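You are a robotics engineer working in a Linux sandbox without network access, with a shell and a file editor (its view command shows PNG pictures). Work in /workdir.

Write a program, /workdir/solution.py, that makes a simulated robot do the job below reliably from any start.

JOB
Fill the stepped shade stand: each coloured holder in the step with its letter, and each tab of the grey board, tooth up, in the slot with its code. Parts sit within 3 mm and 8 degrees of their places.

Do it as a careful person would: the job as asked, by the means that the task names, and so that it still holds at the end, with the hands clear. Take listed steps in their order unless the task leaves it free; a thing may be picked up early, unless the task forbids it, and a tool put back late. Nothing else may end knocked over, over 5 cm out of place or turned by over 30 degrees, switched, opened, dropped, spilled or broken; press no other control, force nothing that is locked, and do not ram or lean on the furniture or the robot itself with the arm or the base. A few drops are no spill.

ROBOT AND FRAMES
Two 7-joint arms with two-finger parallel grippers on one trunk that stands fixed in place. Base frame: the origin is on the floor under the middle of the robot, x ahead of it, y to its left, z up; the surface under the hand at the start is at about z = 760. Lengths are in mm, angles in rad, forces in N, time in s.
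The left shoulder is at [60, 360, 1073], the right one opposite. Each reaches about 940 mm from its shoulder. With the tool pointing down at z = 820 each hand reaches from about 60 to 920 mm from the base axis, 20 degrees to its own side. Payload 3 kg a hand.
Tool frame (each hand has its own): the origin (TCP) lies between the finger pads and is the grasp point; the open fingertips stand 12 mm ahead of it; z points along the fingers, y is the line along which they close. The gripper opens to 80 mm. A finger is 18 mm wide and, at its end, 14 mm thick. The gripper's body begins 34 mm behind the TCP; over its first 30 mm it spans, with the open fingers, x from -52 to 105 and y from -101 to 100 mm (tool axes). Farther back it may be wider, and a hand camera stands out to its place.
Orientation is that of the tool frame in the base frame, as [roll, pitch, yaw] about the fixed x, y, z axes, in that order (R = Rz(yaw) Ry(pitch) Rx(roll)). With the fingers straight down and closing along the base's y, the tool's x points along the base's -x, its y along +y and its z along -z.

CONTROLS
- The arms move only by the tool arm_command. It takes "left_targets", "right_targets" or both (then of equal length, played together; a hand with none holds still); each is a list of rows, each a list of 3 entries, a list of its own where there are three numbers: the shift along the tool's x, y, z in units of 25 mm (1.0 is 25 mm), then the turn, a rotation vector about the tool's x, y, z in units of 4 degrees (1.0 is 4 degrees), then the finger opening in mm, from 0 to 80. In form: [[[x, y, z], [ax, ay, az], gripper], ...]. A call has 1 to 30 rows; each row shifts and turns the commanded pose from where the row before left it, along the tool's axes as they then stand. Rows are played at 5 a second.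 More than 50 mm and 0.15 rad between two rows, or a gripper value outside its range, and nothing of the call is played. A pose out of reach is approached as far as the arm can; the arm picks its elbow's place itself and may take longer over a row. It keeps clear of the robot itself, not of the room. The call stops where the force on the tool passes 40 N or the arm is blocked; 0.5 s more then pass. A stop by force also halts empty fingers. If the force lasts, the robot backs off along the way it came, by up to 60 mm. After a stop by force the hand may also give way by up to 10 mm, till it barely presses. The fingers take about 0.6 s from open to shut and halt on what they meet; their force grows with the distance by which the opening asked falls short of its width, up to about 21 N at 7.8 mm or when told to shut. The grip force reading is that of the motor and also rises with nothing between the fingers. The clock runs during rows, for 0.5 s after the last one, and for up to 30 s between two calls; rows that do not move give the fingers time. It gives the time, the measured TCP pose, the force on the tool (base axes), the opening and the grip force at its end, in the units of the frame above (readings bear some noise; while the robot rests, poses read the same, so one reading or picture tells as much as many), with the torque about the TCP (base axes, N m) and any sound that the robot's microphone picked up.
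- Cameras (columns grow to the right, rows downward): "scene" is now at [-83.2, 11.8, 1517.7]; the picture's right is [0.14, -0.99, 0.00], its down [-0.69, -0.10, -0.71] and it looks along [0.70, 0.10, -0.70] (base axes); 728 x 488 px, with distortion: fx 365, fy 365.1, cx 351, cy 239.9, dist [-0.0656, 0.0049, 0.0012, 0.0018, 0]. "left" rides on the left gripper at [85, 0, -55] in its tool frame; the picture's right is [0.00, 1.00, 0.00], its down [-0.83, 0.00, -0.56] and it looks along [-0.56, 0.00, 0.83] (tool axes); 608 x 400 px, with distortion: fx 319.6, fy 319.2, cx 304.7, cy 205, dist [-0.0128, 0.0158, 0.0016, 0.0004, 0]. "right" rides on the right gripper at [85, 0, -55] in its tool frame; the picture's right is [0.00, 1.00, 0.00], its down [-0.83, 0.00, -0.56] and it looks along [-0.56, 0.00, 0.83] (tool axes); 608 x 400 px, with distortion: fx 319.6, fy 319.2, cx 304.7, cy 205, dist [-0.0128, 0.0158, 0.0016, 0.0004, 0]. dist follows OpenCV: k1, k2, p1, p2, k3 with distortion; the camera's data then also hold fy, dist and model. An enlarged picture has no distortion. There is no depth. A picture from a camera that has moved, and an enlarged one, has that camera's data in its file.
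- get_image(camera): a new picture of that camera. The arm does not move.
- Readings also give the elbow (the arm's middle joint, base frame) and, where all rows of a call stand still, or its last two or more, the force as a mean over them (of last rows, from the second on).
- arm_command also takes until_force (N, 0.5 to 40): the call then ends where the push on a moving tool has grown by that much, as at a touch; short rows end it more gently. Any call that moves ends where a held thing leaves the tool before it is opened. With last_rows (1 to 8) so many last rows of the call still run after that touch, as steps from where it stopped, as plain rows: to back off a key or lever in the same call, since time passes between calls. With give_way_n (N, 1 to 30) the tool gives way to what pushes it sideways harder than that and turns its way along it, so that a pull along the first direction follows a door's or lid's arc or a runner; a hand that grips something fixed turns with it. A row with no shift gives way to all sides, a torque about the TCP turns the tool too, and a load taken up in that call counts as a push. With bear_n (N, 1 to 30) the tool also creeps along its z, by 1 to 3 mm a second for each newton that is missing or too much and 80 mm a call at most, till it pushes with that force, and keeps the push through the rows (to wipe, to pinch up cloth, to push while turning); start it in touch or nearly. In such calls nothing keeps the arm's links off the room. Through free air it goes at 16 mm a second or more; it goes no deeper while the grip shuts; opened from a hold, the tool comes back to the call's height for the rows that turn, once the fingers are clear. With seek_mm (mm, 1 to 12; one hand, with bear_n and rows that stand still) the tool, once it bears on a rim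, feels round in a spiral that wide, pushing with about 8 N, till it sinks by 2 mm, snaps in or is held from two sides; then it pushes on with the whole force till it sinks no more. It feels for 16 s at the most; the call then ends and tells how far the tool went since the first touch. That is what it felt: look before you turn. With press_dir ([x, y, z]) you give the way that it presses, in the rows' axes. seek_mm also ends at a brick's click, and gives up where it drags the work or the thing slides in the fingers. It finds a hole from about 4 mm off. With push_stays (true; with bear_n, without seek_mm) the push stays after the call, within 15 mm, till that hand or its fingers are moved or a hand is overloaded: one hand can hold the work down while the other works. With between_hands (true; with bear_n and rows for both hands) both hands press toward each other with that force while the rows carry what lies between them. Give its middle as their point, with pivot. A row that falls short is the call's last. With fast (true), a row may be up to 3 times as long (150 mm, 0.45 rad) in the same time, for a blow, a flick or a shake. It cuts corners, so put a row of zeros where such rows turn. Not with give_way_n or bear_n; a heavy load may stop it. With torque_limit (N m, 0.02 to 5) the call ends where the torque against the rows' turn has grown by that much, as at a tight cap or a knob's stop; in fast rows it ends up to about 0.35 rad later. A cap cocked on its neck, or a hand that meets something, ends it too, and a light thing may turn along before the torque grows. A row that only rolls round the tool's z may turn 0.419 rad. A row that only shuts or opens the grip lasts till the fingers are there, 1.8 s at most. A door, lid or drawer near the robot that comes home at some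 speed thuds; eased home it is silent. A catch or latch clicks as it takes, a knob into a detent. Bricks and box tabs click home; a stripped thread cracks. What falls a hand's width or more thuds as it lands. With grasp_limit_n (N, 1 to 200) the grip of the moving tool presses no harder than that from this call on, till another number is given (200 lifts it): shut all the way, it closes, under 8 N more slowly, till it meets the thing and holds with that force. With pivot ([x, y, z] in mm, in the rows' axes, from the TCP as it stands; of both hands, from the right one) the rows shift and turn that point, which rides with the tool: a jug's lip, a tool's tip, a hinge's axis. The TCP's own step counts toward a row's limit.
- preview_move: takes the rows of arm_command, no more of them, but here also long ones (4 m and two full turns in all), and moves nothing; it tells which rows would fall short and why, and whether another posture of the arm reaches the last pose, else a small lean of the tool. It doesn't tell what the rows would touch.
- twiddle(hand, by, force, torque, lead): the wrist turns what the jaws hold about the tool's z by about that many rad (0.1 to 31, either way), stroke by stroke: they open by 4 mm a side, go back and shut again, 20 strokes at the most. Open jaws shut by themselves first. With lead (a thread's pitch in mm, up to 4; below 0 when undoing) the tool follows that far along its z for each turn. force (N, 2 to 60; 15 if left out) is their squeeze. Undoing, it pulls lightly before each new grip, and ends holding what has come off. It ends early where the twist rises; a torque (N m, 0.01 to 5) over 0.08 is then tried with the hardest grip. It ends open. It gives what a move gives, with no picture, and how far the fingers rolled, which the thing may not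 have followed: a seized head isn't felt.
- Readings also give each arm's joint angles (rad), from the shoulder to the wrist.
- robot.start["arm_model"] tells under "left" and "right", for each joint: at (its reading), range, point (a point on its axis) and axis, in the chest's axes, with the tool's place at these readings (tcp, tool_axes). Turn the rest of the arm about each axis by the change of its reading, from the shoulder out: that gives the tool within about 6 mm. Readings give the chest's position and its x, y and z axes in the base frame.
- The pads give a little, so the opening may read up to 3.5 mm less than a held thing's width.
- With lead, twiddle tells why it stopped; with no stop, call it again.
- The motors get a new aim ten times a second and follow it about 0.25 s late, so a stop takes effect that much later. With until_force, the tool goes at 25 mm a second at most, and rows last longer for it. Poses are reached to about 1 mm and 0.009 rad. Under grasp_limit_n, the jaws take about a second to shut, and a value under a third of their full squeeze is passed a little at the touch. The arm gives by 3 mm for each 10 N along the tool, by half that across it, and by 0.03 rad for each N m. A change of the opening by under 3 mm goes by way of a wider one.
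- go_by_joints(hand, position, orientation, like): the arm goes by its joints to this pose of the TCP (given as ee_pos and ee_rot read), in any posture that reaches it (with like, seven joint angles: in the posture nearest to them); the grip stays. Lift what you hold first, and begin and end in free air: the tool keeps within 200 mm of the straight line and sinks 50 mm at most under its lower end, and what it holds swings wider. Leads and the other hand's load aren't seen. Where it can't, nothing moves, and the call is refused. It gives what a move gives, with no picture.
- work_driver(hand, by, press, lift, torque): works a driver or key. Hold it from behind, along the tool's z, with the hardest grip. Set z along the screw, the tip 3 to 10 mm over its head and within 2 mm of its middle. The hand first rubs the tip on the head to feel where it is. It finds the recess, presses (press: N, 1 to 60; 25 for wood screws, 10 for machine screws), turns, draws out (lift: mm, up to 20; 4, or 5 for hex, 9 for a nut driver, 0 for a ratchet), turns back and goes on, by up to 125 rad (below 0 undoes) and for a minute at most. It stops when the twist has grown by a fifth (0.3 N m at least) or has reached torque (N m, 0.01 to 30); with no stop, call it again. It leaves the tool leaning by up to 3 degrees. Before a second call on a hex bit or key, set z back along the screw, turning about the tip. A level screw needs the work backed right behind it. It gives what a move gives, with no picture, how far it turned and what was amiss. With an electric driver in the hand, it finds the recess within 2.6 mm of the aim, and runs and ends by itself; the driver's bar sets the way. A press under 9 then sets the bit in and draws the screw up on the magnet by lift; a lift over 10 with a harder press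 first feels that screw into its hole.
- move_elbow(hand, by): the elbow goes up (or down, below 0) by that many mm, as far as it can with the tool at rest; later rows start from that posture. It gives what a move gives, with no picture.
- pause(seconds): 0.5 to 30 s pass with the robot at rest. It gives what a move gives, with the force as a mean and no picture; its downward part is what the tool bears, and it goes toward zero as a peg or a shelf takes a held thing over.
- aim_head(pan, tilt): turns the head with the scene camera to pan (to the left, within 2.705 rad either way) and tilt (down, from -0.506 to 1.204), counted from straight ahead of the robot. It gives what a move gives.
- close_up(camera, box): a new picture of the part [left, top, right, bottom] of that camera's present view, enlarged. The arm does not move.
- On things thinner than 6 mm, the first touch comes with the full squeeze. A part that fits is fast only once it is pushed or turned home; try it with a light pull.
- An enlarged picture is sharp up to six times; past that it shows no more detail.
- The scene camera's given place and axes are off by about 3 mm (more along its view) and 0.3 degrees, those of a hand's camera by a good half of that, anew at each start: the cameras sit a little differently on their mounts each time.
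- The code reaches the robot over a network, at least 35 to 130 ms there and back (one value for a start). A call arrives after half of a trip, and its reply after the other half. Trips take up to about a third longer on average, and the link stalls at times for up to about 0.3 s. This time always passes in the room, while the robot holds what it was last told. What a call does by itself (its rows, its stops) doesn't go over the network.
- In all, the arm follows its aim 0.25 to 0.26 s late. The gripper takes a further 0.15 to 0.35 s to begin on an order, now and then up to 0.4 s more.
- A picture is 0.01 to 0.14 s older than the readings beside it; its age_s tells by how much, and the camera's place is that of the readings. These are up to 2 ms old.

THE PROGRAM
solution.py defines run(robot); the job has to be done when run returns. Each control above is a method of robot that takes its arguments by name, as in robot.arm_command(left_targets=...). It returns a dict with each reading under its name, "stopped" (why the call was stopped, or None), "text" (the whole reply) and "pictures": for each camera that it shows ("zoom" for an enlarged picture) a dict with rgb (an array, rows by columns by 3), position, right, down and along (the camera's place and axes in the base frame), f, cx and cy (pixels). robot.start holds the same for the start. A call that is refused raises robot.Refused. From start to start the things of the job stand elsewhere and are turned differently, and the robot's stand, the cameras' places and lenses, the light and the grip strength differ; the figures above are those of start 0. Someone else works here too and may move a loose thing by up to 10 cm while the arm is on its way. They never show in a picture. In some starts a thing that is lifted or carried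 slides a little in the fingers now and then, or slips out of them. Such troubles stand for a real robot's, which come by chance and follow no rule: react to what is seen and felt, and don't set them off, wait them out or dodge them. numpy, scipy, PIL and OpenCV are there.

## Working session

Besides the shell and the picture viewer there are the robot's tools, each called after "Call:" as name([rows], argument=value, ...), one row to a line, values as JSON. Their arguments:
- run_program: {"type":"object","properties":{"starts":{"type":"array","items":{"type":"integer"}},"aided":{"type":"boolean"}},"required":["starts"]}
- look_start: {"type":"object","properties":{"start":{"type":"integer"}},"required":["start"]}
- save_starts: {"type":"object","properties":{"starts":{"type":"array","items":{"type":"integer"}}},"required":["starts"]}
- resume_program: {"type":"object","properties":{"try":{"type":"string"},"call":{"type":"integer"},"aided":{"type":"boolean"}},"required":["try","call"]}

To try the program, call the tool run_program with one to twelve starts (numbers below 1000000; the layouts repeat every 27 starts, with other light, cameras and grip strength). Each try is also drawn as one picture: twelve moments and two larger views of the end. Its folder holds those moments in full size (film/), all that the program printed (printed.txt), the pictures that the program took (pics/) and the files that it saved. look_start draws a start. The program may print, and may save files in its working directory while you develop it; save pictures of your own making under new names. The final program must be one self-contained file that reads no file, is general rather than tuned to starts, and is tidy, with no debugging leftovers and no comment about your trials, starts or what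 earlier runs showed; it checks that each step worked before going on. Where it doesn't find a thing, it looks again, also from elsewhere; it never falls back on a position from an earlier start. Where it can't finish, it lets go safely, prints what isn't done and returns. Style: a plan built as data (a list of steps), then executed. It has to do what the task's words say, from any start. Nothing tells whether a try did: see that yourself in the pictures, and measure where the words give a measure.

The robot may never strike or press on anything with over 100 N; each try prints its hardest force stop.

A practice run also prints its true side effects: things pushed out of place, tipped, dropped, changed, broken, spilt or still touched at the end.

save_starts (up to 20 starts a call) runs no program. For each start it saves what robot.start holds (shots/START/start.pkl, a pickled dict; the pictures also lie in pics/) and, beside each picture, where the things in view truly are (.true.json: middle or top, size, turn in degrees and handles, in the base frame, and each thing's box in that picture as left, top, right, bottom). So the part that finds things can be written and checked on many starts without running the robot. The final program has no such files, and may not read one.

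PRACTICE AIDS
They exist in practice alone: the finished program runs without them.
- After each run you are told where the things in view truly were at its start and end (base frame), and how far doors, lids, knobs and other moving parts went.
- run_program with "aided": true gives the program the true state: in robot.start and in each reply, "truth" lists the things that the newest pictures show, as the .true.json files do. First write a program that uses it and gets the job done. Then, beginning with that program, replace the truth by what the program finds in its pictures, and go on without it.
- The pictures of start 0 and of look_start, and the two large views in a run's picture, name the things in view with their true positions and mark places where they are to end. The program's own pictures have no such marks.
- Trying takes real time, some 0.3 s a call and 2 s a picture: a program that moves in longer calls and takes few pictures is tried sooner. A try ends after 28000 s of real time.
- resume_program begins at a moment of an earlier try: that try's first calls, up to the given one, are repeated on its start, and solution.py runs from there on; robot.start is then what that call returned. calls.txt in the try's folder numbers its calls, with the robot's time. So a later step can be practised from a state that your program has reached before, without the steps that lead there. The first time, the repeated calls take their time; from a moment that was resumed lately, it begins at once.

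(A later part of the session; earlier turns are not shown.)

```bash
        waiting = [tab for code, tab in self.tabs.items() if code[0] == letter and not self.at_home(tab)]
        if waiting:
            self.install(max(waiting, key=self.urgency))


Step = namedtuple("Step", "title action arguments needed")

PLAN = [
    Step("clear the view", Job.clear_view, (), True),
    Step("find the stand", Job.find_board, (), True),
    Step("map the desk", Job.map_desk, (), True),
    Step("calibrate the hand cameras", Job.calibrate_cameras, (), True),
    Step("read the tabs", Job.read_tabs, (), True),
    *[Step(f"find holder {letter}", Job.find_holder, (letter,), False) for letter in LETTERS],
    *[Step(f"seat holder {letter}", Job.seat_holder, (letter,), False) for letter in LETTERS],
    *[Step(f"put a tab into holder {letter}", Job.insert_tab, (letter,), False) for letter in LETTERS for _ in SLOT_Y],
    Step("clear the hands", Job.park, (), False),
]
ATTEMPTS = 3


def attempt(job, step):
    for _ in range(ATTEMPTS):
        try:
            step.action(job, *step.arguments)
            return True
        except (Trouble, job.robot.Refused) as trouble:
            print(f"{step.title}: {trouble}")
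            note("TROUBLE", step.title, trouble)
            job.recover()
    return False


def run(robot):
    job = Job(robot)
    for step in PLAN:
        note("STEP", step.title)
        if not attempt(job, step) and step.needed:
            break
    undone = [part.name for part in job.parts() if not job.at_home(part)]
    print("Not in place: " + ", ".join(undone) if undone else "All holders and tabs are in their places.")
EOF
sed -i 's/^import functools/import copy\nimport functools/; s/^SOCKET_DEPTH = 12.0/SOCKET_DEPTH = 12.0\nPOCKET_DEPTH = 6.0/' src/1_parts.py
python3 - <<'EOF'
p='/workdir/fake.py';s=open(p).read()
a=s.index('def make(s)')
s=s[:a]+'''def make(s,hm=None):
    r=FR();r.start=pickle.load(open(f'shots/{s}/start.pkl','rb'));T=truth(s)
    j=Job(r);B=j.board.frame=j.stand.frame=true_board({'truth':T});j.chart=Chart(place(B,(60,0,0)),400,620,1.0)
    x,y,_=np.moveaxis(place(inv(B),j.chart.at(760)),-1,0);g=np.zeros(x.shape,np.float32)
    for cx,cy,rr,h in [(48,-353,41,245),(156,-271,52,140),(167,-122,26,66),(147,-155,24,100),(171,-163,9,115),(258,-41,60,70)]: g[np.hypot(x-cx,y-cy)<rr]=h
    if hm: g=np.float32(Chart(j.chart.xy.mean((0,1)),396,618,6.).value(np.load(hm),j.chart.xy,0))
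    j.ground=g+760
    for l,(x,z) in zip('ABC',STEPS): j.homes[j.holders[l]]=Berth(j.stand,shift(x,0,z),6.)
    for c,f in zip('C3 A1 B4 B2 C4 A2 A3 C2 B1 C1 A4 B3'.split(),j.sockets): j.tabs[c].frame=j.frame_in(f)
    j.H=[t for t in T if t['name']=='tab holder']
    return j
def show(legs):
    o=''
    for a,g,b in legs:
        ln=np.degrees(np.arcsin(g.frame[1,2] if g.width!=9.6 else g.frame[0,2]));o+=(a.side[0] if g.width!=9.6 else a.side[0].upper())+(f'{ln:+.0f}' if abs(ln)>1 else '')+(f'@{g.frame[1,3]:.0f}' if abs(g.frame[1,3])>1 else '')
    return o
if __name__=='__main__':
  for s in map(int,sys.argv[1:]):
    j=make(s,os.environ.get('HM'));t=time.time()
    H=sorted(j.H,key=lambda h:h['centre'][1]);H=[H[0],H[2],H[1]]
    out=[]
    for flip in (0,180):
      for l,h in zip('ABC',H): j.holders[l].frame=shift(*h['centre'])@turn('z',h['yaw']+90+flip)@turn('y',h['tilt'] if h['tilt']>30 else 0)@shift(0,0,-12)
      def do(p):
        try: legs=j.legs_home(p);o=show(legs);j.busy_arm=legs[-1][0]
        except Trouble as e: o='FAIL'
        p.frame=j.frame_in(j.homes[p]);out.append(p.code+':'+o)
      for p in j.holders.values(): do(p)
      out.append('|')
    for l in 'ABC':
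        for _ in range(4): do(max([t for c,t in j.tabs.items() if c[0]==l and not j.at_home(t)],key=j.urgency))
    print(s,j.board.frame[:2,3],' '.join(out),round(time.time()-t),flush=True)
'''
open(p,'w').write(s)
EOF
export OMP_NUM_THREADS=1; (timeout 570 python3 fake.py 0 1 2 3 4 5 6 7 8 9 11 > f1.txt 2>&1 & timeout 570 python3 fake.py 15 17 18 19 20 21 23 26 > f2.txt 2>&1; wait); cat f1.txt f2.txt
```

```text
0 [640. 110.] A:l-15@20 B:l-15 C:l | A:l+15@-20 B:l+15 C:l-15 | A4:L+8 A1:l A2:l A3:r+8 B3:R+8 B1:l B2:l-8 B4:l C1:L-15 C2:l+15 C3:l-8 C4:l 17
1 [640. -40.] A:r B:r@-37r@-37 C:r | A:r-15 B:r@37l@37 C:r+15 | A4:R+8 A1:r A3:r+8 A2:l B3:R+8 B1:r B4:r B2:l-8 C1:R-15 C2:r C3:l-8 C4:l 47
2 [690.  10.] A:l@-37 B:l@-20 C:l | A:l-15 B:l@20 C:l-15 | A4:R+8 A3:r+8 A1:l A2:l B3:R+8 B1:r B2:l-8 B4:l C3:l-8 C4:l-15 C2:r+8 C1:FAIL 13
3 [640.  10.] A:r-45 B:r C:l | A:r@-37 B:l+15 C:l | A4:L+8 A1:l A2:l A3:r+8 B3:R+8 B1:r B2:l-8 B4:l C3:l-8 C4:l C2:r C1:FAIL 14
4 [690. -40.] A:r+45@-37l@-20 B:r@-37 C:r | A:r-45@37r@20 B:r@37 C:r+15 | A4:R+8 A3:r+8 A1:l A2:l B3:R+8 B1:r B2:l-8 B4:l C3:l-15 C4:l-23 C2:r C1:FAIL 41
5 [740. 110.] A:l B:l-15 C:l@-20 | A:l B:l C:l@20 | A4:R+8 A1:l A2:l A3:l+7 B3:R+23 B1:l-8 B2:l-8 B4:l C2:l-15 C3:l-8 C4:l-15 C1:FAIL 14
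6 [690.  10.] A:FAIL B:l@-20 C:l | A:FAIL B:l@20 C:l | A4:R+8 A3:r+8 A1:l A2:l B3:R+8 B1:r B2:l-8 B4:l C3:l-8 C4:l-15 C2:r+8 C1:FAIL 16
7 [740. -90.] A:FAIL B:l-30 C:r+15 | A:FAIL B:l-30@20 C:r | A4:R+8 A3:r+8 A1:l-8 A2:l-8 B2:R+15 B4:R+15 B1:r B3:R+8r C2:r+15 C4:l-15R+15 C3:l-8r+15 C1:FAIL 19
8 [640. -90.] A:l B:l C:r-30@-20 | A:r+15 B:l C:r+15@20 | A4:R+8 A1:r A2:r A3:r+8 B3:R+8 B1:r B4:r B2:l-8 C1:R-15 C2:r C4:r+15 C3:l-8 14
9 [640. -40.] A:r-45@37l@20 B:l C:FAIL | A:r+45@-37l@-20 B:l C:FAIL | A4:R+8 A1:r A3:r+8 A2:l B3:R+8 B1:r B4:r B2:l-8 C1:R-15 C2:r C3:l-8 C4:l 41
11 [690.  60.] A:l-30@37r@20 B:l-15@20 C:l | A:l+30@-37l@-20 B:l+15@-20 C:l | A4:R+8 A3:r+8 A1:l A2:l B3:R+8 B1:l-8 B2:l-8 B4:l C3:l-8 C2:l+7 C4:l C1:FAIL 52
15 [740.  60.] A:l B:l+30@-20l C:l-15 | A:l B:l@37 C:l-15 | A4:R+8 A3:r+8 A1:l A2:l B1:L+15 B3:R+15 B2:l-8 B4:l C2:l-22 C3:l-15 C4:l-23 C1:FAIL 30
17 [740. 110.] A:l-45@37l@37 B:l+15 C:l | A:l+45@-37l+45 B:l C:l-15@20 | A4:R+8 A1:l A2:l A3:l+7 B3:R+23 B1:l-8 B2:l-8 B4:l C2:l-15 C3:l-8 C4:l-15 C1:FAIL 31
18 [690.  60.] A:FAIL B:r@-37 C:l | A:FAIL B:l-15 C:l | A4:R+8 A3:r+8 A1:l A2:l B3:R+8 B1:l-8 B2:l-8 B4:l C3:l-8 C2:l+7 C4:l C1:FAIL 13
19 [640. -40.] A:r-15@20l@37 B:r C:r | A:r+15@-20r@-37 B:r C:r | A4:R+8 A1:r A3:r+8 A2:l B3:R+8 B1:r B4:r B2:l-8 C1:R-15 C2:r C3:l-8 C4:l 30
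20 [740. -90.] A:r B:l@-20r@-20 C:r+15 | A:r-15 B:l-45 C:r+15 | A4:R+8 A3:r+8 A1:l-8 A2:l-8 B2:R+15 B4:R+15 B1:r B3:R+8r C2:r+15 C4:l-15R+15 C3:l-8r+15 C1:FAIL 35
21 [690.  60.] A:r+15@-37 B:l-15 C:l+15 | A:r-45@20l@20 B:l C:l@37 | A4:R+8 A3:r+8 A1:l A2:l B3:R+8 B1:l-8 B2:l-8 B4:l C3:l-8 C2:l+7 C4:l C1:FAIL 27
23 [740.  60.] A:FAIL B:l@20 C:l-30@-37 | A:FAIL B:l@-20 C:l@20 | A4:R+8 A3:r+8 A1:l A2:l B1:L+15 B3:R+15 B2:l-8 B4:l C2:l-22 C3:l-15 C4:l-23 C1:FAIL 14
26 [690.  10.] A:FAIL B:l@-20 C:l | A:FAIL B:l C:l-15 | A4:R+8 A3:r+8 A1:l A2:l B3:R+8 B1:r B2:l-8 B4:l C3:l-8 C4:l-15 C2:r+8 C1:FAIL 14
```

```bash
cd /workdir; ls; wc -l src/*.py; cat src/1_parts.py src/2_vision.py
```

```text
ba.py
build.py
cam005.npy
cam007.npy
dev.py
exp
f1.txt
f2.txt
fake.py
g1.py
g2.py
g3.py
g4.py
geo.py
hm.py
lg.py
lib0.py
mg.py
mont.py
off.py
pics
runs
shots
solution.py
src
start0
t1.py
t10.py
t2.py
t3.py
t4.py
t5.py
t6.py
t7.py
t8.py
t9.py
tab.py
v
  292 src/1_parts.py
  514 src/2_vision.py
  165 src/3_arms.py
  123 src/4_planning.py
   97 src/5_parts_handling.py
  437 src/6_job.py
 1628 total
"""Fill the stepped shade stand: three holders into their steps, twelve tabs into their slots.

Parts are found by fitting their known shapes to camera pictures. Every grasp is chosen
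against a model of the arms and a map of what stands on the desk. Lengths are in mm; a
"frame" is a 4x4 pose, in the base frame unless its name says otherwise.
"""
import copy
import functools
import itertools
from collections import namedtuple

import cv2
import numpy as np
from numpy.linalg import inv, norm
from scipy import ndimage
from scipy.optimize import least_squares, linear_sum_assignment
from scipy.sparse.csgraph import dijkstra
from scipy.spatial.transform import Rotation


class Trouble(Exception):
    """A step did not work out; looking again and retrying may help."""


# ---------------------------------------------------------------------------- frames

def shift(x=0.0, y=0.0, z=0.0):
    frame = np.eye(4)
    frame[:3, 3] = x, y, z
    return frame


def spin(vector):
    """The frame turned by a rotation vector in radians."""
    frame = np.eye(4)
    frame[:3, :3] = cv2.Rodrigues(np.asarray(vector, float))[0]
    return frame


def turn(axis, degrees):
    return spin(np.eye(3)["xyz".index(axis)] * np.radians(degrees))


def motion_of(six):
    """The frame of a shift and a rotation vector, given as six numbers."""
    return shift(*six[:3]) @ spin(six[3:])


def frame_of(position, axes):
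    frame = shift(*position)
    frame[:3, :3] = Rotation.from_matrix(np.transpose(axes)).as_matrix()
    return frame


def rotation_of(frame):
    return Rotation.from_matrix(frame[:3, :3]).as_rotvec()


def place(frame, points):
    return np.asarray(points, float) @ frame[:3, :3].T + frame[:3, 3]


def place_all(frames, points):
    """The points placed by each of the frames."""
    return points @ frames[:, :3, :3].transpose(0, 2, 1) + frames[:, None, :3, 3]


def about(point, motion):
    """The motion carried out about a point instead of the origin."""
    return shift(*point) @ motion @ shift(*-np.asarray(point, float))


def raised(frame, height):
    return shift(z=height) @ frame


def gap(a, b):
    """Distance and angle in degrees between two frames."""
    return norm(a[:3, 3] - b[:3, 3]), np.degrees(norm(rotation_of(inv(a) @ b)))


def blend(a, b, share):
    return shift(*share * (b - a)[:3, 3]) @ a @ spin(share * rotation_of(inv(a) @ b))


def heading(vector):
    return np.degrees(np.arctan2(vector[1], vector[0]))


def spread(limit, step):
    count = int(round(limit / step))
    return np.arange(-count, count + 1) * step


DOWN = turn("y", 180)


# ---------------------------------------------------------------------------- the parts

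def loop(corners):
    return list(zip(corners, corners[1:] + corners[:1]))


def outline(x0, x1, y0, y1, z):
    return loop([(x0, y0, z), (x1, y0, z), (x1, y1, z), (x0, y1, z)])


def keyed_outline(x, half_x, half_y, cut, z):
    """A rectangle with its two rear corners cut off."""
    side = [(x - half_x, half_y), (x + half_x - cut, half_y), (x + half_x, half_y - cut)]
    return loop([(a, b, z) for a, b in side] + [(a, -b, z) for a, b in side[::-1]])


def uprights(half_x, half_y, z0, z1, x=0.0, y=0.0):
    return [((x + a, y + b, z0), (x + a, y + b, z1))
            for a in (-half_x, half_x) for b in (-half_y, half_y)]


def block(half_x, half_y, z0, z1, x=0.0, y=0.0):
    return (x - half_x, y - half_y, z0), (x + half_x, y + half_y, z1)


def corners_of(box):
    return np.array(list(itertools.product(*np.transpose(box))))


def skin(box, spacing):
    """Points all over the surface of a box."""
    ticks = [np.linspace(a, b, int(np.ceil((b - a) / spacing)) + 1) for a, b in zip(*box)]
    points = np.stack(np.meshgrid(*ticks), -1).reshape(-1, 3)
    return points[((points == box[0]) | (points == box[1])).any(1)]


class Shape:
    """A rigid part: solid boxes, and points along the edges that show in a picture."""

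    def __init__(self, builds, spacing):
        boxes, edges = (sum(lists, []) for lists in zip(*builds))
        self.boxes = np.array(boxes, float)
        self.centre = (self.boxes[:, 0].min(0) + self.boxes[:, 1].max(0)) / 2
        self.corners = np.vstack([corners_of(box) for box in self.boxes])
        self.skin = np.vstack([skin(box, 2 * spacing) for box in self.boxes])
        points, tangents = [], []
        for start, end in np.array(edges, float):
            length = norm(end - start)
            count = max(2, int(length / spacing))
            margin = min(0.2, 1.0 / length)
            share = margin + (1 - 2 * margin) * (np.arange(count) + 0.5) / count
            points.append(start + share[:, None] * (end - start))
            tangents.append(np.tile((end - start) / length, (count, 1)))
        self.points, self.tangents = np.vstack(points), np.vstack(tangents)


DESK_Z = 760.0
LETTERS = "ABC"
CODES = [letter + digit for letter in LETTERS for digit in "1234"]

# Board frame: the middle of its top; x runs up the steps, y along them to the left.
# The stand's frame is the same as long as nobody has shifted it on the board.
BOARD_HALF = (100.0, 205.0)
BOARD_THICKNESS = 6.0
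STEPS = [(-6.0, 10.0), (32.0, 21.0), (70.0, 32.0)]
LETTER_PATCH_Y = 59.5
SOCKETS = [(x, side * y) for side in (1, -1) for x in (8.0, 60.0) for y in (108.0, 142.0, 176.0)]
SOCKET_DEPTH = 12.0
POCKET_DEPTH = 6.0

# Holder frame: the middle of its sole; x runs from the codes to the slots, slot 1 lies at +y.
HOLDER_HEIGHT = 24.0
SLOT_X = 6.1
SLOT_Y = {"1": 37.5, "2": 12.5, "3": -12.5, "4": -37.5}
SLOT_DEPTH = 14.0

# Tab frame: the middle of its lower end; x runs through the flat handle, z up to the tooth.
TAB_HALF = (1.5, 4.8)
TAB_SHOULDER = 42.0
TAB_LENGTH = 57.0
TAB_BAND = (17.5, 24.0)


def board_build():
    boxes, edges = [block(*BOARD_HALF, -BOARD_THICKNESS, 0)], []
    for x, y in SOCKETS:
        boxes.append(block(5, 8.1, 0, SOCKET_DEPTH, x, y))
        edges += outline(x - 5, x + 5, y - 8.1, y + 8.1, SOCKET_DEPTH)
        edges += uprights(5, 8.1, 0, SOCKET_DEPTH, x, y)
    return boxes, edges


def stand_build():
    boxes, edges = [], []
    for x, z in STEPS:
        boxes += [block(19, 68, 0, z, x), block(8.3, 50.3, z, z + 6, x - 4),
                  block(12.3, 42.3, z, z + 6, x)]
        edges += outline(x - 19, x + 19, -68, 68, z) + keyed_outline(x, 12.3, 50.3, 8, z + 6.2)
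        for y in (-LETTER_PATCH_Y, LETTER_PATCH_Y):
            edges += outline(x - 8, x + 8, y - 6.5, y + 6.5, z)
    return boxes, edges


def holder_build():
    boxes = [block(12, 50, 6, 24), block(5.4, 46.4, 0, 6, -3), block(8.4, 40.4, 0, 6)]
    edges = outline(-12, 12, -50, 50, 24) + outline(-12, 12, -50, 50, 6) + uprights(12, 50, 6, 24)
    edges += keyed_outline(0, 8.4, 46.4, 6, 0)
    edges += [((-12, y, 24), (12, y, 24)) for y in (-25, 0, 25)]
    for y in SLOT_Y.values():
        edges += outline(SLOT_X - 2.1, SLOT_X + 2.1, y - 5.4, y + 5.4, 23.8)
    return boxes, edges


def tab_build():
    x, y = TAB_HALF
    boxes = [block(x, y, 0, TAB_SHOULDER), block(3.3, 3.6, 46, 52), block(1.5, 4.3, 52, TAB_LENGTH)]
    edges = uprights(x, y, 0, TAB_SHOULDER) + outline(-x, x, -y, y, 0)
    edges += outline(-x, x, -y, y, TAB_SHOULDER)
    edges += [((side, -y, z), (side, y, z)) for side in (-x, x) for z in TAB_BAND]
    return boxes, edges


BOARD, STAND = Shape([board_build()], 1.5), Shape([stand_build()], 3.0)
BOARD_WITH_STAND = Shape([board_build(), stand_build()], 3.0)
HOLDER, TAB = Shape([holder_build()], 2.0), Shape([tab_build()], 1.0)

# The printed characters as pen strokes, 10 units high: (width, strokes).
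GLYPHS = {
    "A": (5.2, [[(1, .9), (2.2, 9.1), (3, 9.1), (4.2, .9)], [(1.3, 2.7), (3.9, 2.7)]]),
    "B": (5.0, [[(1, 5.4), (2.5, 5.4), (4, 4.4), (4, 1.8), (3.2, .9), (1, .9), (1, 9.1), (3, 9.1),
                 (3.8, 8.2), (3.8, 6.4), (2.5, 5.4)]]),
    "C": (4.9, [[(3.9, 7.2), (3.9, 8.3), (3.3, 9.1), (1.7, 9.1), (1, 8.3), (1, 1.7), (1.7, .9),
                 (3.3, .9), (3.9, 1.7), (3.9, 3.2)]]),
    "1": (3.4, [[(2.4, .9), (2.4, 9.1), (.8, 8)]]),
    "2": (5.0, [[(1, 7.2), (1, 8.2), (1.7, 9.1), (3.3, 9.1), (4, 8.2), (4, 6.8), (1.1, 2.5),
                 (1.1, .9), (4.1, .9)]]),
    "3": (5.0, [[(1, 7.4), (1, 8.3), (1.7, 9.1), (3.2, 9.1), (3.9, 8.2), (3.9, 6.4), (2.6, 5.4),
                 (4, 4.4), (4, 1.8), (3.3, .9), (1.7, .9), (1, 1.8), (1, 3.2)]]),
    "4": (5.4, [[(3.7, .9), (3.7, 9.1), (2.8, 9.1), (.9, 2.6), (4.6, 2.6)]]),
}
PRINT_SCALE = 4

# A flat patch on a part: its middle, its reading directions and its size.
Face = namedtuple("Face", "middle right up width height")


def face_points(face):
    across = (np.arange(int(face.width * PRINT_SCALE)) + 0.5) / PRINT_SCALE - face.width / 2
    down = (np.arange(int(face.height * PRINT_SCALE)) + 0.5) / PRINT_SCALE - face.height / 2
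    return (np.array(face.middle) + across[None, :, None] * np.array(face.right)
            - down[:, None, None] * np.array(face.up))


def printed(face, words, size):
    """The ink on a face (1 where dark); words are (text, right of middle, above middle)."""
    fine = 4 * PRINT_SCALE
    ink = np.zeros((int(face.height * fine), int(face.width * fine)), np.uint8)
    unit = size / 10
    for text, right, up in words:
        left = right - unit * (sum(GLYPHS[c][0] + 0.7 for c in text) - 0.7) / 2
        for width, strokes in (GLYPHS[c] for c in text):
            for stroke in strokes:
                xy = np.array(stroke) * unit + (left, up - size / 2)
                pixels = (xy * (1, -1) + (face.width / 2, face.height / 2)) * fine
                cv2.polylines(ink, [pixels.astype(np.int32)], False, 255, int(1.9 * unit * fine))
            left += unit * (width + 0.7)
    shape = (int(face.width * PRINT_SCALE), int(face.height * PRINT_SCALE))
    return cv2.resize(ink, shape, interpolation=cv2.INTER_AREA).astype(np.float32) / 255


def holder_faces(letter):
    """The four long faces of a holder, each with its ink."""
    top = Face((0, 0, 24), (0, -1, 0), (1, 0, 0), 96, 22)
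    front = Face((-12, 0, 15), (0, -1, 0), (0, 0, 1), 96, 15)
    back = Face((12, 0, 15), (0, 1, 0), (0, 0, 1), 96, 15)
    sole = Face((0, 0, 0), (0, 1, 0), (1, 0, 0), 78, 14)
    top_ink = printed(top, [(letter + d, -y, -5.0) for d, y in SLOT_Y.items()], 10)
    spots = face_points(top)
    for y in SLOT_Y.values():
        top_ink[(abs(spots[..., 0] - SLOT_X) < 2.1) & (abs(spots[..., 1] - y) < 5.4)] = 1
    front_ink = printed(front, [(letter + d, -y, 0.8) for d, y in SLOT_Y.items()], 10)
    return [(top, top_ink), (front, front_ink), (back, printed(back, [], 10)),
            (sole, printed(sole, [], 10))]


def tab_face(side, z, length):
    """A patch on the front (side -1) or back (side 1) of a tab; its code reads upward."""
    return Face((side * TAB_HALF[0], 0, z), (0, 0, 1), (0, -side, 0), length, 8.5)


HOLDER_FACES = {letter: holder_faces(letter) for letter in LETTERS}
TAB_INK = {code: printed(tab_face(-1, 0, 12), [(code, 0, 0)], 8.6) for code in CODES}
TAB_CODE_Z = 33.2


# ---------------------------------------------------------------------------- pictures

class Lens:
    """A camera's plain picture data, its true seat as seen from its given one, and its white."""

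    def __init__(self, picture):
        self.size = np.array(picture["rgb"].shape[1::-1])
        self.focal, self.middle = picture["f"], np.array([picture["cx"], picture["cy"]])
        self.seat, self.white = np.eye(4), np.ones(3)

    def box_around(self, camera, points):
        """The part of the camera's view that holds the points, in its own proportions."""
        if points is None:
            return [0, 0, *self.size.tolist()]
        local = place(inv(camera), points)
        pixels = local[:, :2] / np.maximum(local[:, 2:], 10) * self.focal + self.middle
        low, high = np.clip(pixels.min(0), 0, self.size), np.clip(pixels.max(0), 0, self.size)
        half = self.size / 2 * np.clip(((high - low + 8) / self.size).max(), 1 / 6, 1)
        middle = np.clip((low + high) / 2, half, self.size - half)
        return [int(value) for value in np.r_[middle - half, middle + half]]


def camera_frame(picture):
    return frame_of(picture["position"], [picture[k] for k in ("right", "down", "along")])


def blocked(points, eye, solids):
    """Which points are hidden from the eye by any of the (frame, boxes) solids."""
    hidden = np.zeros(len(points), bool)
    for frame, boxes in solids:
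        local = place(inv(frame), points)
        rays = place(inv(frame), eye) - local + 1e-9
        rays /= norm(rays, axis=1, keepdims=True)
        a = (boxes[:, None, 0] + 0.3 - local) / rays
        b = (boxes[:, None, 1] - 0.3 - local) / rays
        hidden |= (np.maximum(a, b).min(2) > np.maximum(np.minimum(a, b).max(2), 0.5)).any(0)
    return hidden


class View:
    """An enlarged (so undistorted) picture, with the solids that may hide things in it."""

    def __init__(self, picture, lens, given, solids=()):
        self.rgb = picture["rgb"].astype(np.float32)
        self.tone = cv2.GaussianBlur(16 * np.sqrt(self.rgb + 12), (0, 0), 0.7)
        self.given, self.lens, self.solids = given, lens, list(solids)
        self.focal, self.middle = picture["f"], np.array([picture["cx"], picture["cy"]])

    @property
    def frame(self):
        return self.given @ self.lens.seat

    @property
    def eye(self):
        return self.frame[:3, 3]

    def project(self, points):
        local = place(inv(self.frame), points)
        return local[..., :2] / np.maximum(local[..., 2:], 1) * self.focal + self.middle

    def pixels_per_mm(self, point):
        return self.focal / norm(point - self.eye)

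    def inside(self, pixels, margin=4):
        size = np.array(self.rgb.shape[1::-1])
        return ((pixels > margin) & (pixels < size - 1 - margin)).all(-1)

    def shows(self, points, solids=()):
        seen = self.inside(self.project(points))
        seen[seen] = ~blocked(points[seen], self.eye, self.solids + list(solids))
        return seen

    def covered(self):
        """Which pixels are taken up by the solids, or nearly so."""
        mask = np.zeros(self.rgb.shape[:2], np.uint8)
        for frame, boxes in self.solids:
            for box in boxes:
                corners = self.project(place(frame, corners_of(box)))
                cv2.fillConvexPoly(mask, cv2.convexHull(np.int32(corners)), 1)
        return cv2.dilate(mask, np.ones((25, 25))) > 0

    def read(self, points, image=None):
        """The image values at a two-dimensional array of points."""
        return sample(self.rgb if image is None else image, self.project(points))
< truncated lines 423-552 >
...Color(np.float32([[colour / white]]), cv2.COLOR_RGB2HSV)[0, 0, 0]
    return np.array([abs((hue - HUES[letter] + 180) % 360 - 180) for letter in LETTERS])


def likeness(a, b):
    a, b = a - a.mean(), b - b.mean()
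    return float((a * b).sum() / (norm(a) * norm(b) + 1e-6))


def facing(view, frame, face):
    """The cosine of the angle at which the camera sees a face."""
    ray = view.eye - place(frame, face.middle)
    return frame[:3, :3] @ np.cross(face.right, face.up) @ ray / norm(ray)


def print_match(letter, frame, view):
    """How well the holder's print, and its blank faces, agree with the view; 1 is best."""
    total = weights = 0.0
    for face, ink in HOLDER_FACES[letter]:
        weight = facing(view, frame, face)
        points = place(frame, face_points(face))
        seen = view.shows(points[::2, ::2].reshape(-1, 3)) if weight > 0.25 else np.zeros(1)
        if seen.mean() < 0.2:
            continue
        blur = PRINT_SCALE * max(0.4, 0.8 / view.pixels_per_mm(frame[:3, 3]))
        shade, ink = (
            (cv2.GaussianBlur(image, (0, 0), blur) - cv2.GaussianBlur(image, (0, 0), 20))[::2, ::2]
            .ravel()[seen] for image in (np.log(view.read(points).mean(2) + 8), ink))
        match = likeness(-shade, ink) if ink.any() else 0.7 - min(1.2, shade.std() / 0.12)
        total += match * weight * seen.sum()
        weights += weight * seen.sum()
    return total / weights if weights else 0.0


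def code_matches(frame, view, white):
    """How well a tab's print and colour band agree with each of the codes."""
    side = 1 if facing(view, frame, tab_face(1, TAB_CODE_Z, 15)) > 0 else -1
    wide = tab_face(side, TAB_CODE_Z, 15)._replace(height=10)
    dark = -view.read(place(frame, face_points(wide))).mean(2)
    band = tab_face(side, np.mean(TAB_BAND), 4)._replace(height=6)
    colour = np.median(view.read(place(frame, face_points(band))).reshape(-1, 3), 0)
    hue_cost = dict(zip(LETTERS, np.minimum(colour_letter_costs(colour, white) / 100, 0.3)))
    return np.array([
        cv2.matchTemplate(dark, cv2.GaussianBlur(TAB_INK[code], (0, 0), 1.2),
                          cv2.TM_CCOEFF_NORMED).max() - hue_cost[code[0]] for code in CODES])


# ---------------------------------------------------------------------------- searching the desk

class Chart:
    """A grid over the desk, onto which pictures are laid flat."""

    def __init__(self, middle, half_x, half_y, step):
        self.step = step
        self.xy = np.stack(np.meshgrid(middle[0] + spread(half_x, step),
                                       middle[1] + spread(half_y, step), indexing="ij"), -1)

    def at(self, z):
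        return np.dstack([self.xy, np.full(self.xy.shape[:2], z)])

    def cells(self, points):
        return np.rint((points[..., :2] - self.xy[0, 0]) / self.step).astype(np.int32)

    def value(self, image, points, outside):
        """The image's values under the points."""
        i, j = np.moveaxis(self.cells(points), -1, 0)
        within = (i >= 0) & (j >= 0) & (i < image.shape[0]) & (j < image.shape[1])
        return np.where(within, image[i * within, j * within], outside)

    def oblong(self, yaw, half, size, offset=0.0):
        """A turned rectangle, drawn on a small square of the grid."""
        x, y = np.meshgrid(*[spread(size, self.step)] * 2, indexing="ij")
        c, s = np.cos(np.radians(yaw)), np.sin(np.radians(yaw))
        return np.float32((abs(c * x + s * y - offset) <= half[0]) & (abs(c * y - s * x) <= half[1]))

    def peaks(self, merits, yaws, count, apart):
        """The best (merit, x, y, yaw) of one merit image per yaw, no two close together."""
        best, which = np.max(merits, 0), np.argmax(merits, 0)
        found = []
        for _ in range(count):
            cell = np.unravel_index(best.argmax(), best.shape)
            found.append((best[cell], *self.xy[cell], yaws[which[cell]]))
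            best[norm(self.xy - self.xy[cell], axis=2) < apart] = -np.inf
        return found


def mean_under(image, mask):
    return cv2.filter2D(image, -1, mask / mask.sum())


def guess_board(view):
    """Likely frames of the board: a grey oblong on the dark desk, with a white one on it."""
    chart = Chart((700, 0), 420, 640, 5.0)
    light = view.read(chart.at(DESK_Z + 14), cv2.GaussianBlur(np.log(view.rgb.min(2) + 25), (0, 0), 1))
    yaws = spread(45, 3)
    merits = []
    for yaw in yaws:
        window = chart.oblong(yaw, np.add(BOARD_HALF, 28), 270)
        pattern = chart.oblong(yaw, BOARD_HALF, 270) + chart.oblong(yaw, (62, 68), 270, STEPS[1][0])
        pattern = (pattern - pattern.sum() / window.sum()) * window
        variance = mean_under(light ** 2, window) - mean_under(light, window) ** 2
        merits.append(cv2.filter2D(light, -1, pattern / norm(pattern))
                      / np.sqrt(window.sum() * (np.maximum(variance, 0) + 0.05)))
    return [shift(x, y, DESK_Z + BOARD_THICKNESS) @ turn("z", yaw)
            for _, x, y, yaw in chart.peaks(merits, yaws, 3, 80)]


def fit_board(guess, view):
    """The board near a guess, as far as one view from afar can tell."""
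    motions = desk_motions(guess[:3, 3], spread(24, 3), spread(20, 2))
    return search_shape(BOARD_WITH_STAND, guess, view, motions, (10, 10, 0.1, 0.01, 0.01, 3), blur=1.6)


def refit_board(board, view):
    """The board as one close view shows it, starting from a frame that is nearly right."""
    motions = desk_motions(board[:3, 3], spread(18, 1.5), lifts=spread(4, 2))
    return search_shape(BOARD_WITH_STAND, board, view, motions, (4, 4, 4, 0.5, 0.5, 1))


def calibrate(board, views):
    """The board frame on which the views agree; their cameras' seats are corrected to it."""
    lenses = list({id(view.lens): view.lens for view in views}.values())
    doubt = np.array([20, 20, 0.7, 0.001, 0.001, 0.05] + [2, 2, 2.5, 0.004, 0.004, 0.004] * len(lenses))
    sightings = []
    for view in views:
        fit = refit_board(board, view)
        if fit.support > 0.6:
            points, pixels, _ = view.edge_points(BOARD_WITH_STAND, fit.frame)
            sightings.append((view, place(inv(fit.frame), points[::8]), pixels[::8]))
    if any(sum(view.lens is lens for view, _, _ in sightings) < 3 for lens in lenses):
        raise Trouble("the hand cameras did not see the stand well enough")

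    def misses(values):
        motions = [motion_of(six) for six in (values * doubt).reshape(-1, 6)]
        for lens, seat in zip(lenses, motions[1:]):
            lens.seat = seat
        return np.concatenate([0.3 * values] + [
            (view.project(place(board @ motions[0], points)) - pixels).ravel()
            for view, points, pixels in sightings])

    values = least_squares(misses, np.zeros(len(doubt)), loss="soft_l1", f_scale=0.7).x
    if np.median(abs(misses(values))) > 1.2:
        raise Trouble("the views of the stand do not agree")
    note("calibrated", len(sightings), np.median(abs(misses(values))), values * doubt)
    return board @ motion_of((values * doubt)[:6])


def board_white(view, board):
    """The colour that the grey board has in a view."""
    spots = np.array([[(x, y, 0) for y in spread(190, 10)] for x in (-85, -65, -45, -25, 90)])
    points = place(board, spots)
    seen = view.shows(points.reshape(-1, 3), [(board, BOARD_WITH_STAND.boxes)])
    return np.median(view.read(points).reshape(-1, 3)[seen], 0) if seen.sum() > 10 else None


def step_letters(view, board, white):
    """The letter of each step, from the front one back, or None if they are not all clear."""
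    costs = []
    for x, z in STEPS:
        rims = [[(x + dx, y + dy, z) for dx in spread(6, 1) for dy in (-5, 5)]
                for y in (-LETTER_PATCH_Y, LETTER_PATCH_Y)]
        colours = view.read(place(board, rims)).reshape(-1, 3) / white
        vivid = colours[np.argsort(np.ptp(colours, axis=1))[-16:]]
        costs.append(colour_letter_costs(vivid.mean(0) * white, white))
    rows, columns = linear_sum_assignment(costs)
    return [LETTERS[k] for k in columns] if np.array(costs)[rows, columns].max() < 25 else None


def guess_holder(letter, views, chart):
    """Likely places (merit, x, y, yaw) of a holder: bars of its colour and size."""
    points = chart.at(DESK_Z + 18)
    colour, seen = np.zeros((2, *points.shape[:2]), np.float32)
    for view in views:
        image = cv2.morphologyEx(colourfulness(view.rgb, view.lens.white, letter), cv2.MORPH_CLOSE, np.ones((3, 3)))
        weight = view.inside(view.project(points)) * view.read(points, np.float32(~view.covered()))
        colour += weight * view.read(points, image)
        seen += weight
    colour /= np.maximum(seen, 1)
    yaws = np.arange(0, 180, 6)
    merits = [mean_under(colour, chart.oblong(yaw, (12, 48), 90))
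              - 1.5 * mean_under(colour, chart.oblong(yaw, (38, 78), 90) - chart.oblong(yaw, (25, 63), 90))
              for yaw in yaws]
    return [peak for peak in chart.peaks(merits, yaws, 3, 60) if peak[0] > 0.2]


# How a holder can lie: its roll about its long axis, and the height of its middle.
HOLDER_RESTS = [(0, 12.0), (90, 12.0), (-90, 12.0), (180, 12.0), (59, 13.4), (-59, 13.4)]
HOLDER_DOUBT = (5, 5, 5, 8, 6, 6)


def refit_holder(letter, frame, view, reach=6.0):
    """The holder near a frame; the support counts its edges and its print alike."""
    motions = desk_motions(place(frame, HOLDER.centre), spread(reach, 1.5), spread(reach, 3), (-3, 0, 3))
    fit = search_shape(HOLDER, frame, view, motions, HOLDER_DOUBT, blur=1.0, tries=2)
    return Fit(fit.frame, (fit.support + print_match(letter, fit.frame, view)) / 2)


def fit_holder(letter, x, y, yaw, ground, view):
    """The holder near a guess, whichever way it lies on the ground there."""
    fits = []
    for (roll, height), flip in itertools.product(HOLDER_RESTS, (0, 180)):
        frame = shift(x, y, ground + height) @ turn("z", yaw + flip) @ turn("y", roll)
        fits.append(refit_holder(letter, frame @ shift(*-HOLDER.centre), view, reach=10))
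        if fits[-1].support > 0.8:
            break
    fits.sort(key=lambda fit: -fit.support)
    note("rests", [round(float(f.support), 2) for f in fits])
    return max((refit_holder(letter, fit.frame, view, reach=3) for fit in fits[:3]),
               key=lambda fit: fit.support)


def refit_level(shape, frame, view, reach):
    """The shape near a frame, given that it can only have slid and turned on the level."""
    motions = desk_motions(place(frame, shape.centre), spread(reach, 1.5), spread(reach / 2, 1.5))
    return search_shape(shape, frame, view, motions, (2, 2, 0.1, 0.02, 0.02, 1), tries=2)


# ---------------------------------------------------------------------------- mapping the clutter

TALLEST = 250.0
LEVELS = np.arange(24, TALLEST, 9.0)


class Witness:
    """What one view tells about points over the desk; ground is a grid of points on the desk."""

    def __init__(self, view, ground, board):
        self.view = view
        rgb = cv2.GaussianBlur(view.rgb, (0, 0), 0.9)
        desk = np.percentile(view.read(ground, rgb)[view.inside(view.project(ground))], 35, axis=0)
        red, green, blue = np.moveaxis(np.log((rgb + 12) / (desk + 12)), -1, 0)
        tone = np.float32(np.dstack([(red + green + blue) / 1.8, (red - green) / 0.2, (blue - green) / 0.2]))
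        self.low, self.high = cv2.erode(tone, np.ones((5, 5))), cv2.dilate(tone, np.ones((5, 5)))
        on_board = np.zeros(rgb.shape[:2], np.uint8)
        rim = view.project(place(board, skin(block(*np.add(BOARD_HALF, 5), 0, 0), 10)))
        if view.inside(rim, -50).any():
            cv2.fillConvexPoly(on_board, cv2.convexHull(np.int32(rim[view.inside(rim, -50)])), 1)
        relative = (rgb + 6) / (desk + 6)
        bare = (relative.max(2) < 1.3 * relative.min(2)) & ((relative.max(2) < 1.9) | (on_board > 0))
        self.bare = cv2.erode(np.float32(bare), np.ones((3, 3)))
        self.clear = np.float32(~view.covered())

    def tell(self, points):
        """Whether it sees each point, whether against bare desk or board, and in what range of tones."""
        pixels = self.view.project(points)
        seen = self.view.inside(pixels) & (sample(self.clear, pixels) > 0.5)
        return (seen, seen & (sample(self.bare, pixels) > 0.5),
                np.where(seen[..., None], sample(self.low, pixels), -99),
                np.where(seen[..., None], sample(self.high, pixels), 99))

    def ground_behind(self, points):
        eye = self.view.eye
        return eye + (points - eye) * (eye[2] - DESK_Z) / (eye[2] - points[..., 2:])

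    def hide(self, points, radius):
        for pixel, distance in zip(self.view.project(points), norm(points - self.view.eye, axis=1)):
            cv2.circle(self.clear, np.int32(pixel).tolist(), int(radius * self.view.focal / distance), 0, -1)


def hear(witnesses, points):
    """Who sees each point, who sees it against bare ground, and whether all agree on its colour."""
    seen, bare, low, high = map(np.array, zip(*[witness.tell(points) for witness in witnesses]))
    return seen, bare, (low.max(0) - high.min(0)).max(-1) < 1


def clutter_heights(chart, views, board):
    """How high things stand over the desk at each place of the chart.

    Space is empty where a view sees bare or flat ground through it. What is left counts as a
    thing if it hides ground that other views show to be bare, and it reaches as high as the
    views agree on its colour.
    """
    ground = chart.at(DESK_Z)
    witnesses = [Witness(view, ground, board) for view in views]
    seen, bare, agreed = hear(witnesses, ground)
    hidden = [ndimage.binary_opening(image, np.ones((3, 3))) for image in seen & ~bare & bare.any(0)]
    flat = [agreed & (seen.sum(0) >= 3) & (ndimage.distance_transform_edt(~image) * chart.step > 40)
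            for image in hidden]
    supported, standing = np.ones(agreed.shape, bool), np.zeros(agreed.shape, bool)
    layers = []
    for height in LEVELS:
        points = chart.at(DESK_Z + height)
        seen, bare, _ = hear(witnesses, points)
        behind = [witness.ground_behind(points) for witness in witnesses]
        over_flat, hiding = (seen & [chart.value(image, spots, False) for image, spots in zip(images, behind)]
                             for images in (flat, hidden))
        supported = ndimage.binary_dilation(supported) & ~(bare | over_flat).any(0)
        standing = ndimage.binary_opening((standing | (hiding.sum(0) >= 2)) & supported, np.ones((2, 2)))
        layers.append(standing)
    heights = np.zeros(agreed.shape, np.float32)
    for height, solid in zip(LEVELS[::-1], layers[::-1]):
        points = chart.at(DESK_Z + height)
        if solid.any():
            solid[solid.copy()] = hear(witnesses, points[solid][None])[2][0]
        solid = ndimage.binary_opening(solid | (heights > 0), np.ones((2, 2)))
        heights[solid & (heights == 0)] = height + 9
        for witness in witnesses:
            witness.hide(points[solid], 0.75 * chart.step)
    return heights
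```

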